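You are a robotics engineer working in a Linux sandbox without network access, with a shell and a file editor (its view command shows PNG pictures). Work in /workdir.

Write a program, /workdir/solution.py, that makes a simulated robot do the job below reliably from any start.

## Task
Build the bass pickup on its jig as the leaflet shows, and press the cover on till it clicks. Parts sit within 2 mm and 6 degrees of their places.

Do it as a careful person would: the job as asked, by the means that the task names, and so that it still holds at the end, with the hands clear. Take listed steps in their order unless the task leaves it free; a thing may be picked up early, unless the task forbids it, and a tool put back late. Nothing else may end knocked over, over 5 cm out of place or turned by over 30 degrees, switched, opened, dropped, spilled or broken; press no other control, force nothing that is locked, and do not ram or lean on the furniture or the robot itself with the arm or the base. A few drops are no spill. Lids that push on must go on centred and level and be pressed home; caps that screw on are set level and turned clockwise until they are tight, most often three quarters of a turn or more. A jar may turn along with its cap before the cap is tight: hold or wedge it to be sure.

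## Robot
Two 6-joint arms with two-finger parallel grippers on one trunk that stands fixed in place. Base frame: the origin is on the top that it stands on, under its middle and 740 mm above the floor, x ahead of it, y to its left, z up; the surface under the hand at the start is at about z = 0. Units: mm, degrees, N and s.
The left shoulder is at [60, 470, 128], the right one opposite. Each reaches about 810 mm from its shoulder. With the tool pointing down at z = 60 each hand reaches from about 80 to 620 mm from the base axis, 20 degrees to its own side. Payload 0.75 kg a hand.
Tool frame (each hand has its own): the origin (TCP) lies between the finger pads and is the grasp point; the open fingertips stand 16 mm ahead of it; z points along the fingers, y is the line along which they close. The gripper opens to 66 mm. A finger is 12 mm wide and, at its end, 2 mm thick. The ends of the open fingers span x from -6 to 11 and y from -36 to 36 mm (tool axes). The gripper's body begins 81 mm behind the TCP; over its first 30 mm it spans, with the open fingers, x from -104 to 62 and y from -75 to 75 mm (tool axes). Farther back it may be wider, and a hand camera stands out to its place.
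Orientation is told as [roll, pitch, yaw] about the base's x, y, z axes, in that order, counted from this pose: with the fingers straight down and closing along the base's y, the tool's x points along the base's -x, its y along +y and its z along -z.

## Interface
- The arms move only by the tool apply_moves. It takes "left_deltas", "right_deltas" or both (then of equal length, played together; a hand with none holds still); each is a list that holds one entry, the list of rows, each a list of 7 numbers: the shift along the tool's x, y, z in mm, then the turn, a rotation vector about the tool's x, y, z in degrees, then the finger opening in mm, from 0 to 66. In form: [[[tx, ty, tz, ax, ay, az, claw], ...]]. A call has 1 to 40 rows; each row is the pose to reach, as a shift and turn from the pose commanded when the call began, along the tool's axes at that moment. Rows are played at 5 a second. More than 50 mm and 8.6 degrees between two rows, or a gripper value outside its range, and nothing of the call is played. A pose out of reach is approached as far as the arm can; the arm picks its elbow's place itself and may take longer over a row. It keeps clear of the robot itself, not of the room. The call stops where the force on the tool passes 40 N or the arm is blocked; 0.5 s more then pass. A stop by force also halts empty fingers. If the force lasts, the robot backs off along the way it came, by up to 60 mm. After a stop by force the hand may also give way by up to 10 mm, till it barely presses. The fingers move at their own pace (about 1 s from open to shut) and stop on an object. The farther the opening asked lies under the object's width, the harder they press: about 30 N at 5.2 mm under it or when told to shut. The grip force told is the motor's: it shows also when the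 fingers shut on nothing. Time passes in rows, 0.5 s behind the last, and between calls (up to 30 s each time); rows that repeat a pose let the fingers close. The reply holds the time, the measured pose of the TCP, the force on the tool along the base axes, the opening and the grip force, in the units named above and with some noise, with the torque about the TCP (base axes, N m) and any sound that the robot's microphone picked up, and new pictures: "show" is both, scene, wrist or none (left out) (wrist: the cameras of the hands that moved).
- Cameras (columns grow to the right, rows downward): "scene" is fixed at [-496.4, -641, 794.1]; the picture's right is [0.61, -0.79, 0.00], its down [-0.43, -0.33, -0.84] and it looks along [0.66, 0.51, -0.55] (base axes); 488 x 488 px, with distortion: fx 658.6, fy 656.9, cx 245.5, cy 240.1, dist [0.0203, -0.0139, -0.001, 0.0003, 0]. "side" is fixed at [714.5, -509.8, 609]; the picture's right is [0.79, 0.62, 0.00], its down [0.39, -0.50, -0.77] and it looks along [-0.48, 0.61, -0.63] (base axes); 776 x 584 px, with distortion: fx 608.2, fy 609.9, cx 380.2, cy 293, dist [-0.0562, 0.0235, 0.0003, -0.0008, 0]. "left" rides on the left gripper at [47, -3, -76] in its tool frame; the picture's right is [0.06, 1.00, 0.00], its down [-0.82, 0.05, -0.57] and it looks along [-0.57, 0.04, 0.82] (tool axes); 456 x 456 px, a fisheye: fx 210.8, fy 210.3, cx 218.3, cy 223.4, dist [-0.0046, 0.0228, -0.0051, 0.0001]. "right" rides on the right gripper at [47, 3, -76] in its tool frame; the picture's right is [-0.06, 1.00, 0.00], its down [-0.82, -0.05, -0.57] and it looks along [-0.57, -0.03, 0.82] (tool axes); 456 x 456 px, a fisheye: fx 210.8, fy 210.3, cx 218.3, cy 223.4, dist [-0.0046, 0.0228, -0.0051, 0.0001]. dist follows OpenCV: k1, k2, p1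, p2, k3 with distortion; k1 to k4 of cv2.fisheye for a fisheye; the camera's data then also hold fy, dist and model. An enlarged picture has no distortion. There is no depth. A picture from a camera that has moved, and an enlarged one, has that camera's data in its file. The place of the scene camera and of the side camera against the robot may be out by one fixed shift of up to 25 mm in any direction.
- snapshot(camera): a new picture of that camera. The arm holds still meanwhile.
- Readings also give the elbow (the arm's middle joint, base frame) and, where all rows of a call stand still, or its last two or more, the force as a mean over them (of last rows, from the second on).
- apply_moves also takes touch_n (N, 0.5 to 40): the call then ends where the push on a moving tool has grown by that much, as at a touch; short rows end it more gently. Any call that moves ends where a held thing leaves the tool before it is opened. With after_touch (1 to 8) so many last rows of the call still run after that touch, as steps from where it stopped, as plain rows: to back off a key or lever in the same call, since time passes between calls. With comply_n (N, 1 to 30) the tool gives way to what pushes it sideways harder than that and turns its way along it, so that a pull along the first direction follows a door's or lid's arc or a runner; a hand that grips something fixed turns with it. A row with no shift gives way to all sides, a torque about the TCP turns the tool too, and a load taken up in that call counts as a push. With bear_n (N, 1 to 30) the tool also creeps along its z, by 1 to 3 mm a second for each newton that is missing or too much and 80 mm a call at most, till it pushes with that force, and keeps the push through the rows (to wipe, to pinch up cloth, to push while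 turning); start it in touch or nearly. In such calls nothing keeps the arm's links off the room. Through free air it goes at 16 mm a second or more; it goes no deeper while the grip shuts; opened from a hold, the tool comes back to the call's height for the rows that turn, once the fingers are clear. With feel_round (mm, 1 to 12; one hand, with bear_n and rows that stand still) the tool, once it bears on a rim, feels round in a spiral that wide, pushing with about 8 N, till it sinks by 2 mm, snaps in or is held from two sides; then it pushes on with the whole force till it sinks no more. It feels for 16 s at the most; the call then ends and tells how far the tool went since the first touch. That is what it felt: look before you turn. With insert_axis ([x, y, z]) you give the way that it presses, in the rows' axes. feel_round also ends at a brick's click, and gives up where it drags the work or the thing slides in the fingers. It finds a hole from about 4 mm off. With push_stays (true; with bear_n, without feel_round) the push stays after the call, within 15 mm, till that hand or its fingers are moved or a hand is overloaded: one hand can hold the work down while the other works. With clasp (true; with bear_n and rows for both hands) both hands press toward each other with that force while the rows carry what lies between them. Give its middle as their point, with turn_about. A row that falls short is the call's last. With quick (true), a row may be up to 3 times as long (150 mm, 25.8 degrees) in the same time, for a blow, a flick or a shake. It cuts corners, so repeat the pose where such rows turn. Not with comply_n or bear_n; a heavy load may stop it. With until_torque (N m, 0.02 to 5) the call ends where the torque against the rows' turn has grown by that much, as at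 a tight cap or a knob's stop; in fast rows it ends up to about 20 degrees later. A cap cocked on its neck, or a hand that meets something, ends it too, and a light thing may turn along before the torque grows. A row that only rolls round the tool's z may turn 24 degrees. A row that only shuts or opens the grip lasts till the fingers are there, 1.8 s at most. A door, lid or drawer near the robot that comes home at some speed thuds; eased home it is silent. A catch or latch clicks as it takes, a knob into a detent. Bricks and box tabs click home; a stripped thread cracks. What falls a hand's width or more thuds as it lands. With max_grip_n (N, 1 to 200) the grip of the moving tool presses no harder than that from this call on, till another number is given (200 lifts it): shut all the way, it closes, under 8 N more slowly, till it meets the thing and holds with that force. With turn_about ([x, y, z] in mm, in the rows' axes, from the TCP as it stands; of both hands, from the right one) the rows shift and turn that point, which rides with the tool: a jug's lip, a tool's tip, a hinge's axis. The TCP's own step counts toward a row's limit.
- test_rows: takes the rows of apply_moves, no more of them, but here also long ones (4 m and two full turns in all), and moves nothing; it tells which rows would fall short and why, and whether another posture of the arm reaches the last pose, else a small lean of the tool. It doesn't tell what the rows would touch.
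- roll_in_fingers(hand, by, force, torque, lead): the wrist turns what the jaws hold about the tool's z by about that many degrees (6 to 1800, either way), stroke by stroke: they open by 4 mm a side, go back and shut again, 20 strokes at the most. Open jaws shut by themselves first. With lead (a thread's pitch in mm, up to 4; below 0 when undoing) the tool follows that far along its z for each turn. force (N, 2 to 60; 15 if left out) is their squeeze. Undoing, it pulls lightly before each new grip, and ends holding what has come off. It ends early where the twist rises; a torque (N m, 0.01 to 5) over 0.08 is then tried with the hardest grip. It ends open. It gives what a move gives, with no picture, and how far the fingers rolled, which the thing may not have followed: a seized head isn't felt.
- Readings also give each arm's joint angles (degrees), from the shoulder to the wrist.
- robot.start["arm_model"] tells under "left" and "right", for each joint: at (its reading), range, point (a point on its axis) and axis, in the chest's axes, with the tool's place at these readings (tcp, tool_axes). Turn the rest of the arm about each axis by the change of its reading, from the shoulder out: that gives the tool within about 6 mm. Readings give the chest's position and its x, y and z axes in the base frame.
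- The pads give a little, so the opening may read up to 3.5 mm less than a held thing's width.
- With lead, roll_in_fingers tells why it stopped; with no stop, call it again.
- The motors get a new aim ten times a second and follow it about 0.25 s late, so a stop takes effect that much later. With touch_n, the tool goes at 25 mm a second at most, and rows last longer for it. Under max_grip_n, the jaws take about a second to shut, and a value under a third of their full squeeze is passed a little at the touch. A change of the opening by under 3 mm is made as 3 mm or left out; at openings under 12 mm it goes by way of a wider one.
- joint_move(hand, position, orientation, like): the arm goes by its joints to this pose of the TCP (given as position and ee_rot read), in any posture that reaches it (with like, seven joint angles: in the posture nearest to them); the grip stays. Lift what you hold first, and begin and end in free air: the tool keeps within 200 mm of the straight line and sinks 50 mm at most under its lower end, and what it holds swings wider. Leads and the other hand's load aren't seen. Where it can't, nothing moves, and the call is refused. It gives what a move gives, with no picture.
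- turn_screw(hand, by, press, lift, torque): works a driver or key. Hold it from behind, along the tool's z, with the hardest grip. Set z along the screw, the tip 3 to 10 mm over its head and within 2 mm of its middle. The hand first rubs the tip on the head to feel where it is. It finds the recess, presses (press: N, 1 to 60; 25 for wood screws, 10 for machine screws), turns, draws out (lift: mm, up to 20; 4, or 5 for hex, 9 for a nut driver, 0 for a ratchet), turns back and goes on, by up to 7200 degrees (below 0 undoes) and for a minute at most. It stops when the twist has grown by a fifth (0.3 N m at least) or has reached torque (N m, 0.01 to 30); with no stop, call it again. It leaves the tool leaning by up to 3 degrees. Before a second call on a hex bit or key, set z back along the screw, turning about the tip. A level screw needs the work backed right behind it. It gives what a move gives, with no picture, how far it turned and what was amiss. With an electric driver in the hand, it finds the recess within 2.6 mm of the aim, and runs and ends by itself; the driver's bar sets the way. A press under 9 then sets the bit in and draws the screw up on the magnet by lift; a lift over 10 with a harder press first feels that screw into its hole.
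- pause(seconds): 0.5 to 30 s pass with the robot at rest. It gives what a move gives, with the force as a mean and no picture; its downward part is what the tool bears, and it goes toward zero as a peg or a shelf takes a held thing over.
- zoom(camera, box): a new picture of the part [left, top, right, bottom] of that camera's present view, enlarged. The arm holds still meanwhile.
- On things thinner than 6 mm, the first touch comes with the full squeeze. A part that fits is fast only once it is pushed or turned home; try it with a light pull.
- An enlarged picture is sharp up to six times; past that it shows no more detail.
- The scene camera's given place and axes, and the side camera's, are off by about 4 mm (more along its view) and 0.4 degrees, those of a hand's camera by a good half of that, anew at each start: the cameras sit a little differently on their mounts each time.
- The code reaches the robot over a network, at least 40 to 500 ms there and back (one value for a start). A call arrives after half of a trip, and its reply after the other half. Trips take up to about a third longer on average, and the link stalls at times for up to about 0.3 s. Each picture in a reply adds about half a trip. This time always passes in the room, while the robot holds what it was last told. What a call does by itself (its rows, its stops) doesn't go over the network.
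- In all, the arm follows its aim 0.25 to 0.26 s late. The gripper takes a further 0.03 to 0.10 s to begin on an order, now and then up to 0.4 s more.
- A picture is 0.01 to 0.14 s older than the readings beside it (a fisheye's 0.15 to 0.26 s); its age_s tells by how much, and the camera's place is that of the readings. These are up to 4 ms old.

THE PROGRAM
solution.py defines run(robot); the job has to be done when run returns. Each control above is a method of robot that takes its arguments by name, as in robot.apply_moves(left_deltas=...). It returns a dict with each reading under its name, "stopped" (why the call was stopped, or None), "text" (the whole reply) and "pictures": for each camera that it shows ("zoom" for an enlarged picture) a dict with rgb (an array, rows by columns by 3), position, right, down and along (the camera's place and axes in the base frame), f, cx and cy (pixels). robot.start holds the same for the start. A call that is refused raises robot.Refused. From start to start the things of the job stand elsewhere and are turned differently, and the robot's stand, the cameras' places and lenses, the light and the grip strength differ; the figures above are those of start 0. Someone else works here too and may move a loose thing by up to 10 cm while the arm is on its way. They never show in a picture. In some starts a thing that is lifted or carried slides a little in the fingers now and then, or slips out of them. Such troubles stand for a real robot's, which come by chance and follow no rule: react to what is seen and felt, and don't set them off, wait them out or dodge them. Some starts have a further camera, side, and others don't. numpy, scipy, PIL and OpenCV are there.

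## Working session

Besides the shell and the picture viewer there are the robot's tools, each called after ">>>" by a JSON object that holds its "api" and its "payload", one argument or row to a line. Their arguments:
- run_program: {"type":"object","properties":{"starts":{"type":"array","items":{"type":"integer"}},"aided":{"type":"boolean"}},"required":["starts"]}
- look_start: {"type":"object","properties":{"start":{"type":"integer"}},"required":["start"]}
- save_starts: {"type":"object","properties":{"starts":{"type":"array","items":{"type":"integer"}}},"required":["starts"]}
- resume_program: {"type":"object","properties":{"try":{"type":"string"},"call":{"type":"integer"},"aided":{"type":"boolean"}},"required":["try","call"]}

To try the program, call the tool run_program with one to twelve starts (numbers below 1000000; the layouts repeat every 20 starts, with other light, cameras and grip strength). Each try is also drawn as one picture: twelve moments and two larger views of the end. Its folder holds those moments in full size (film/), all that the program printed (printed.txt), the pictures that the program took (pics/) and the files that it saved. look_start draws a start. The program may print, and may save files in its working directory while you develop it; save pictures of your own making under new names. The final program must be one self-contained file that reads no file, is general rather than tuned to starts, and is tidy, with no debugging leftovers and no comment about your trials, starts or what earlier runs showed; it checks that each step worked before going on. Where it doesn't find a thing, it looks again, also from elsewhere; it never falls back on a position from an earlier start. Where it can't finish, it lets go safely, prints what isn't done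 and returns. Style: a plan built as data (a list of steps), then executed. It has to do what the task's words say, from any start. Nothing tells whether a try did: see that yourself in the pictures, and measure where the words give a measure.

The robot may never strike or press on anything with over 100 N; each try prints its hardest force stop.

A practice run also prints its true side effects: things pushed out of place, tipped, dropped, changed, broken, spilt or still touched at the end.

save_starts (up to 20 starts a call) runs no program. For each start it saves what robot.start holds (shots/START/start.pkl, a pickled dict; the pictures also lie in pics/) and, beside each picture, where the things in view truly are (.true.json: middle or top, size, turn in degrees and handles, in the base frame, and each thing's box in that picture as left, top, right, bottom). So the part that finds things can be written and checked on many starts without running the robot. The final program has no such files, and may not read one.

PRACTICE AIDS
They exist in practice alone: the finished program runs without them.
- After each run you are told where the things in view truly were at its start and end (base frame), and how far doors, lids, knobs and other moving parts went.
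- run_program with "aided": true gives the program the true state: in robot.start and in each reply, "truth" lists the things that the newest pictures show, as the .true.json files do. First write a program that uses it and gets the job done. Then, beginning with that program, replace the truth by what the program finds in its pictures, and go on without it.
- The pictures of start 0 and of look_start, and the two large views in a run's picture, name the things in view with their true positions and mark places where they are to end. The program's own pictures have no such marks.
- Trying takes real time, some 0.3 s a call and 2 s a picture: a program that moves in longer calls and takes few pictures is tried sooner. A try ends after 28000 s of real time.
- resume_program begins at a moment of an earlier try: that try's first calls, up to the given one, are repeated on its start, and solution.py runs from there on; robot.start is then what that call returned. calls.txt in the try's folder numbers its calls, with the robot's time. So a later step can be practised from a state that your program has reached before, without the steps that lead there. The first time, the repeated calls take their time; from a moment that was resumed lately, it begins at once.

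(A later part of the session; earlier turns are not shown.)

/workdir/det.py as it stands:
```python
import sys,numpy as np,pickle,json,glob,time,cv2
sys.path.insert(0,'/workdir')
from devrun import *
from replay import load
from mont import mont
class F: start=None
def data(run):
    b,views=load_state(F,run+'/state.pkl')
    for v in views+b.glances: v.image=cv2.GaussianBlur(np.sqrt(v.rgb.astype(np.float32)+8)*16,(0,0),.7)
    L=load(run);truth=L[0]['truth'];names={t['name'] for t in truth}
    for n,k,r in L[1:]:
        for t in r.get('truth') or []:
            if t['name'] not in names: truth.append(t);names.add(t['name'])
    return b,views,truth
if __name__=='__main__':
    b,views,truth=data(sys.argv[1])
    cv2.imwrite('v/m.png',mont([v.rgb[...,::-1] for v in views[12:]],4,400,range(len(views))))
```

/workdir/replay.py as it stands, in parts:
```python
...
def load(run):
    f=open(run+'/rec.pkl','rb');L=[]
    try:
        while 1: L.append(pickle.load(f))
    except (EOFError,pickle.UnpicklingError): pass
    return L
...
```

View /workdir/v/m1.jpg

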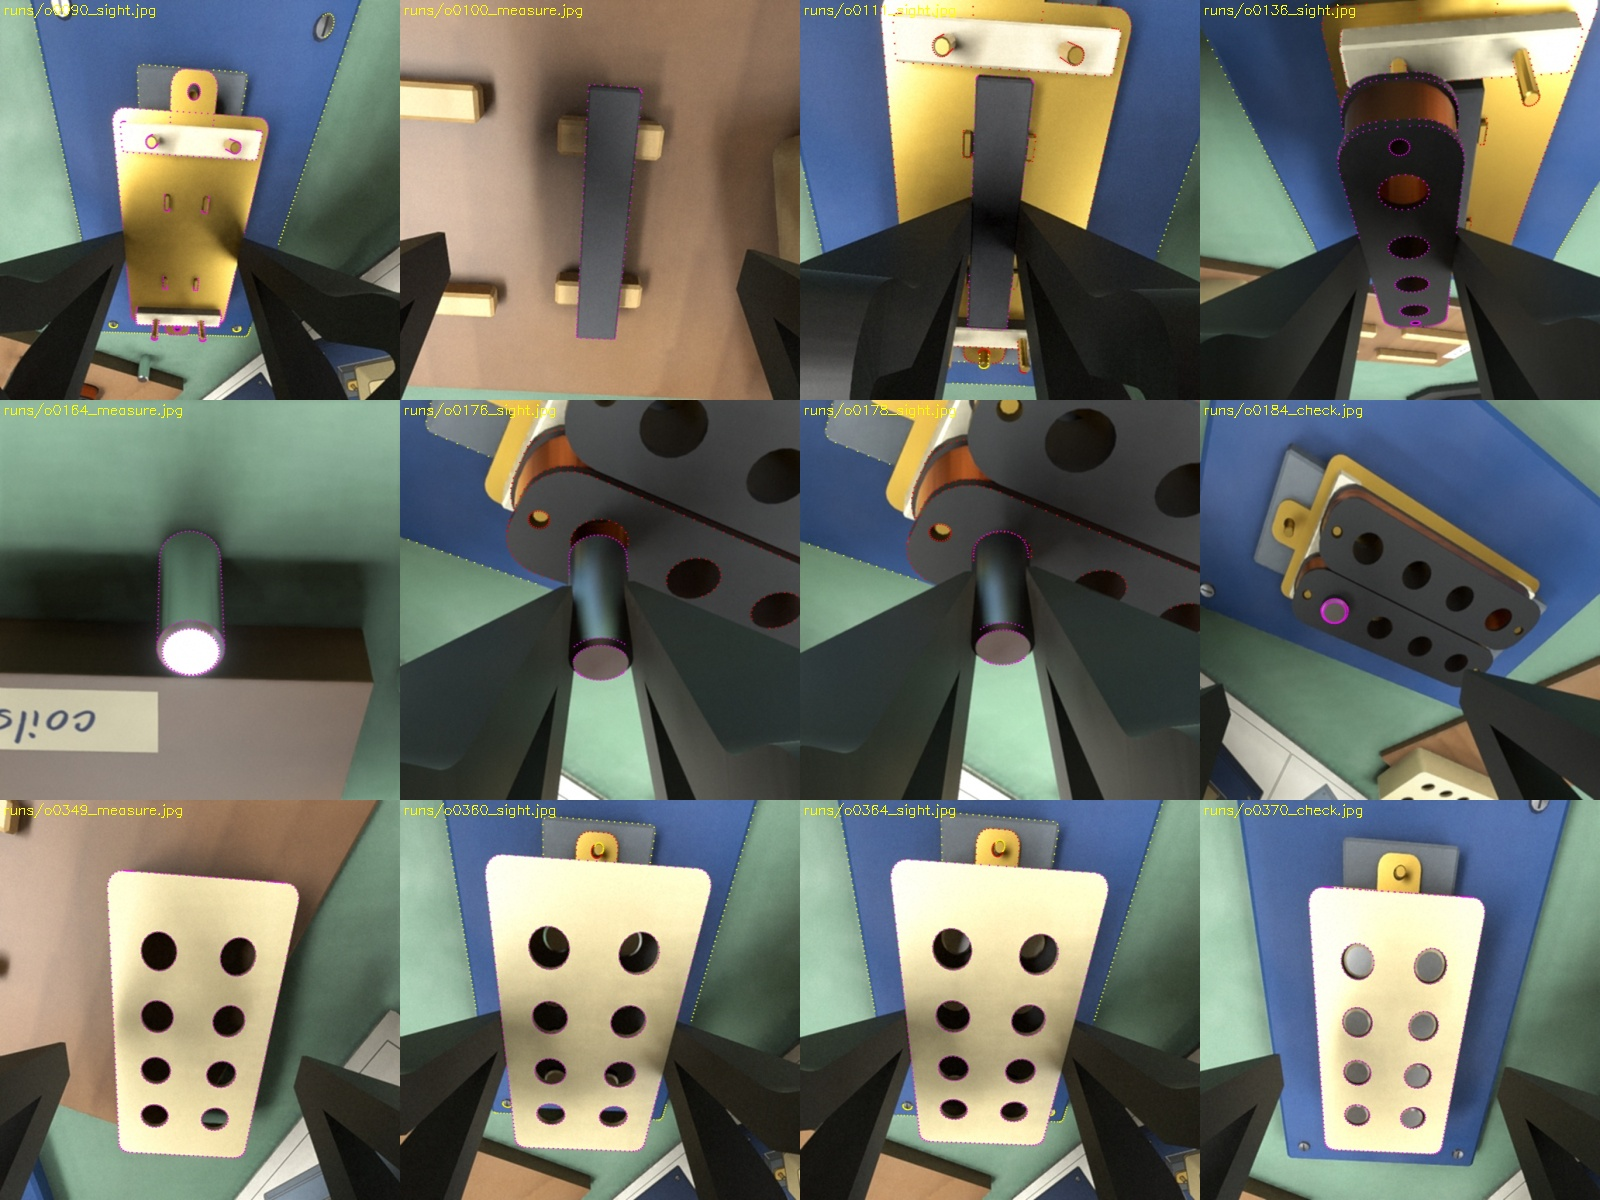

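```bash
cd /workdir && cut -c1-220 runs/015_start18/dbg.txt | head -40; ls *.py; grep -n "ferrite" -A14 runs/014_start1/dbg.txt | grep -E "sight|held" | cut -c1-150 | head -30; cat runs/015_start18/printed.txt | tail
```

```text
[2 646s]  held 0.93 [-0.01 -0.   -0.02  0.05 -0.01 -0.01] f 319.3
[2 646s]  jig 0.89 [ 0.35 -0.08 -0.    0.06 -0.04 -0.  ]
[2 646s]  host 0.78 [ 0.01 -0.03  0.    0.    0.    0.01]
[2 646s] sight [-0.07 -0.1  15.21  0.19 -0.14  0.08] F [-0.7 -1.4  3.6]
[2 646s] IN cover 0
[4 648s]  held 0.92 [-0.02  0.01 -0.01  0.08 -0.06 -0.  ] f 300.9
[4 648s]  jig 0.9 [-0.31 -0.05 -0.04  0.    0.01 -0.02]
[4 648s]  host 0.78 [ 0.01 -0.01  0.01  0.    0.   -0.  ]
[4 648s] sight [-0.41  0.26  6.89 -0.05 -0.13  0.06] F [ 0.4 -0.9  2.8]
[8 654s]  jig 0.86 [-0.01  0.22 -0.1   0.01  0.07 -0.03]
[8 654s]  host 0.77 [-0.02 -0.01  0.01  0.    0.   -0.  ]
[8 654s] CHECK cover 0.96 [-0.09 -0.22  0.75  0.31  0.12 -0.07]
[13 663s] 0 [ 0.24 -0.15 23.19] [ 1.8 -1.6  6.4] ['t: 663.0']
[14 665s] -2 [ 0.24 -0.15 23.19] [-0.2  0.   8.3] ['t: 665.0']
[15 667s] -4 [ 0.4  -0.1  23.19] [-0.1 -0.7 10.2] ['t: 667.4']
[16 670s] -6 [ 0.57 -0.04 23.09] [ 1.5 -1.5 13.5] ['t: 670.3']
[17 674s] -8 [ 0.57 -0.04 23.09] [ 1.5 -1.3 16.6] ['t: 673.5']
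[18 677s] -10 [ 0.62 -0.02 23.08] [-0.1  0.8 16.6] ['t: 677.2']
[19 681s] -12 [ 0.68  0.04 23.06] [-0.2  1.7 17.2] ['t: 681.2']
[20 686s] -14 [ 0.65  0.11 23.06] [-2.2  2.3 19.2] ['t: 685.6']
[21 690s] -16 [ 0.78  0.15 23.06] [-4.3  4.8 19.8] ['t: 690.5']
[22 696s] -18 [-0.2   0.2  21.85] [-2.6  3.5 22.5] ['t: 695.7', 'heard: snap']
[23 701s] -20 [-0.17  0.25 21.83] [-9.8 14.6 20.2] ['t: 701.0']
[24 707s] -22 [-0.12  0.34 21.83] [-9.2 13.4 23.8] ['t: 706.6']
[25 713s] -24 [-0.01  0.3  21.83] [-8.9 12.3 27.1] ['t: 712.7']
[26 719s] -26 [ 0.01  0.4  21.87] [-7.3 11.  29.8] ['t: 719.1']
[27 726s] -28 [ 0.11  0.39 21.85] [-7.1  9.9 31.5] ['t: 726.0']
an1.py
an2.py
an3.py
an4.py
an5.py
an6.py
an7.py
an8.py
build.py
cam.py
det.py
det1.py
det2.py
det3.py
dev.py
devrun.py
exp_full.py
fit.py
geo.py
kin.py
lay.py
main.py
mont.py
plot.py
replay.py
solution.py
29-[111 205s]  held 0.9 [ 1.04  0.75  1.21  0.04  0.33 -0.03] f 433.9
32-[111 205s] sight [ 0.71  0.78 19.37  0.22  0.24 -0.21] F [ 1.4 -2.4  2.3]
33-[113 208s]  held 0.85 [-0.48  0.01  0.16  0.14 -0.66 -0.01] f 435.4
36-[113 208s] sight [-2.05 -0.85  7.11 -0.17 -0.93 -0.09] F [ 0.9 -2.1  2.1]
37-[117 212s]  held 0.88 [ 0.45  0.   -0.12 -0.01  0.79  0.04] f 426.5
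40-[117 212s] sight [-0.08  0.22  7.51 -0.16  0.75 -0.11] F [ 3.1 -6.5  1.3]
42-[119 214s]  held 0.86 [-0.06 -0.04  0.47  0.07 -1.88 -0.06] f 427.7
45-[119 214s] sight [-0.95 -0.16  1.67  0.2  -1.64 -0.17] F [ 2.6 -5.9  9.1]
49-[123 224s]  held 0.9 [ 0.11  0.05 -0.08  0.05  0.61  0.08] f 420.2
52-[123 224s] sight [-0.    0.32  1.69  0.15  0.16  0.  ] F [ 5.1 -8.   3.8]
53-[127 228s]  held 0.87 [-0.01 -0.02  0.3  -0.11 -0.17  0.01] f 425.8
    self.read(self.robot.apply_moves(**{self.hand + '_deltas': [rows]}, **options))
              ~~~~~~~~~~~~~~~~~~~~~~^^^^^^^^^^^^^^^^^^^^^^^^^^^^^^^^^^^^^^^^^^^^^^
  File "/workdir/devrun.py", line 15, in call
    r=getattr(s.robot,name)(**k);s.n+=1;s.t=r.get('t',s.t)
           ~~~~~~~~~~~~^^
Refused: row 1 steps farther than a row can; nothing moved
```

```bash
cd /workdir && cat det1.py lay.py; python - <<'E'
import json,glob
d=json.load(open(glob.glob('shots/3/pics/*scene.true.json')[0]))
print(d if isinstance(d,list) and 0 else json.dumps(d)[:1500])
E
```

```text
from det import *
from main import *
NAMES={'brass baseplate':PLATE,'ferrite bar':BAR,'copper coil':COIL,'steel pole':POLE,'pickup cover':COVER,'pole block':BLOCK,'shell board':BOARD}
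for run in sys.argv[1:]:
    b,views,truth=data(run);t0=time.time();log=[];b.test=1;crops=[];labs=[];M.dbg=lambda *a:log.append(a)
    recognise(b,views,{BLOCK:1,BOARD:1,PLATE:1,COVER:1,COIL:2,BAR:1,POLE:8})
    out='%s %.0fs\n'%(run,time.time()-t0)
    for name,k in NAMES.items():
        out+=' %s:'%k.name
        for a in [a for a in log if a[1]==k.name][:10 if k is POLE else 3]:
            d=min([(np.linalg.norm(a[3][:2]-t['centre'][:2]),t['tilt'],t['centre'][2]) for t in truth if t['name']==name],default=(99,0,0))
            ok=d[0]<14 and (d[1]>45)==(a[4]>45)
            if not ok and k is POLE:
                v=min(views,key=lambda v:np.linalg.norm(v.pose[:2,3]-a[3][:2])+999*(not v.shows(apply(inv(v.pose),a[3][None]))[0]))
                im=top_view(v,v.rgb,a[3][2],(a[3][:2]-30,a[3][:2]+30),3)[0][:180,:180,::-1].copy()
                for p in apply(a[6],POLE.shape.points[::3]): cv2.circle(im,tuple(np.round((p[:2]-a[3][:2]+30)*3).astype(int)),0,(255,0,255))
                cv2.putText(im,'%s %.2f z%.0f %s'%(run[-2:],a[2],a[3][2],'L'*int(a[4]>45)),(2,12),0,.45,(0,255,255));cv2.imwrite('/tmp/fp_%s_%.3f.png'%(run[-2:],a[2]),im)
            out+=' %.2f'%a[2]+('' if a[5] else '-')+(('(dz%.0f)'%(a[3][2]-d[2]) if abs(a[3][2]-d[2])>2 else '')+('L' if a[4]>45 else '') if ok else 'X%s'%(a[3].round().astype(int) if a[5] else ''))
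    print(out,flush=True)
import json,glob,pickle
for s in range(20):
    T={}
    for f in glob.glob(f'shots/{s}/pics/*.true.json'):
        for t in json.load(open(f))['things']:
            T[(t['name'],tuple(t['centre']))]=t
    d=pickle.load(open(f'shots/{s}/start.pkl','rb'))
    print('==',s,list(d['pictures']),d['left_position'],d['right_position'],d['chest position'],d['arm_model']['left']['point'][1], d['pictures']['left']['f'],d['pictures']['left']['rgb'].shape, d['pictures']['scene']['position'])
    for k in sorted(T):
        t=T[k]
        if 'pole' in t['name']: continue
        print('  ',t['name'],t['centre'],t['size'],t['yaw'],t['tilt'],t['foot_top_z'],{a:b for a,b in t.items() if a not in('name','centre','size','yaw','tilt','foot_top_z','box')})
    print('   poles',[(*T[k]['centre'],T[k]['tilt']) for k in T if 'pole' in k[0]], {tuple(T[k]['size']) for k in T if 'pole' in k[0]})
{"time_s": 0.0, "things": [{"name": "pickup jig", "centre": [239.0, 53.0, 17.0], "size": [170.0, 110.0, 34.0], "yaw": 129.0, "tilt": 0, "foot_top_z": [0.0, 34.0], "box": [174, 250, 277, 310]}, {"name": "brass baseplate", "centre": [265.0, 240.0, 26.0], "size": [114.0, 51.0, 20.0], "yaw": -90.0, "tilt": 0, "foot_top_z": [16.0, 36.0], "box": [131, 189, 186, 233]}, {"name": "ferrite bar", "centre": [325.0, 240.0, 19.0], "size": [68.0, 12.0, 6.0], "yaw": -90.0, "tilt": 0, "foot_top_z": [16.0, 22.0], "box": [166, 180, 197, 202]}, {"name": "copper coil", "centre": [348.0, -165.0, 21.0], "size": [87.0, 22.0, 13.0], "yaw": -90.0, "tilt": 0, "foot_top_z": [14.0, 27.0], "box": [347, 286, 398, 325]}, {"name": "copper coil", "centre": [229.0, -251.0, 18.0], "size": [87.0, 22.0, 13.0], "yaw": -107.0, "tilt": 15, "foot_top_z": [0.0, 36.0], "box": [355, 365, 400, 423]}, {"name": "steel pole",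 "centre": [274.0, -77.0, 12.0], "size": [10.0, 10.0, 23.0], "yaw": -25.0, "tilt": 0, "foot_top_z": [0.0, 23.0], "box": [297, 302, 305, 314]}, {"name": "steel pole", "centre": [311.0, -78.0, 12.0], "size": [10.0, 10.0, 23.0], "yaw": 176.0, "tilt": 0, "foot_top_z": [0.0, 23.0], "box": [311, 288, 318, 299]}, {"name": "steel pole", "centre": [438.0, -201.0, 12.0], "size": [10.0, 10.0, 23.0], "yaw": -162.0, "tilt": 0, "foot_top_z": [0.0, 23.0], "box": [415, 278, 423, 288]}, {"name": "steel pole", "centre": [443.0, -252.0, 12.0], "size": [10.0, 10.0, 23.0], "yaw": -42.0, "tilt": 0, "foot_top_z": [0.0, 23.0],
```

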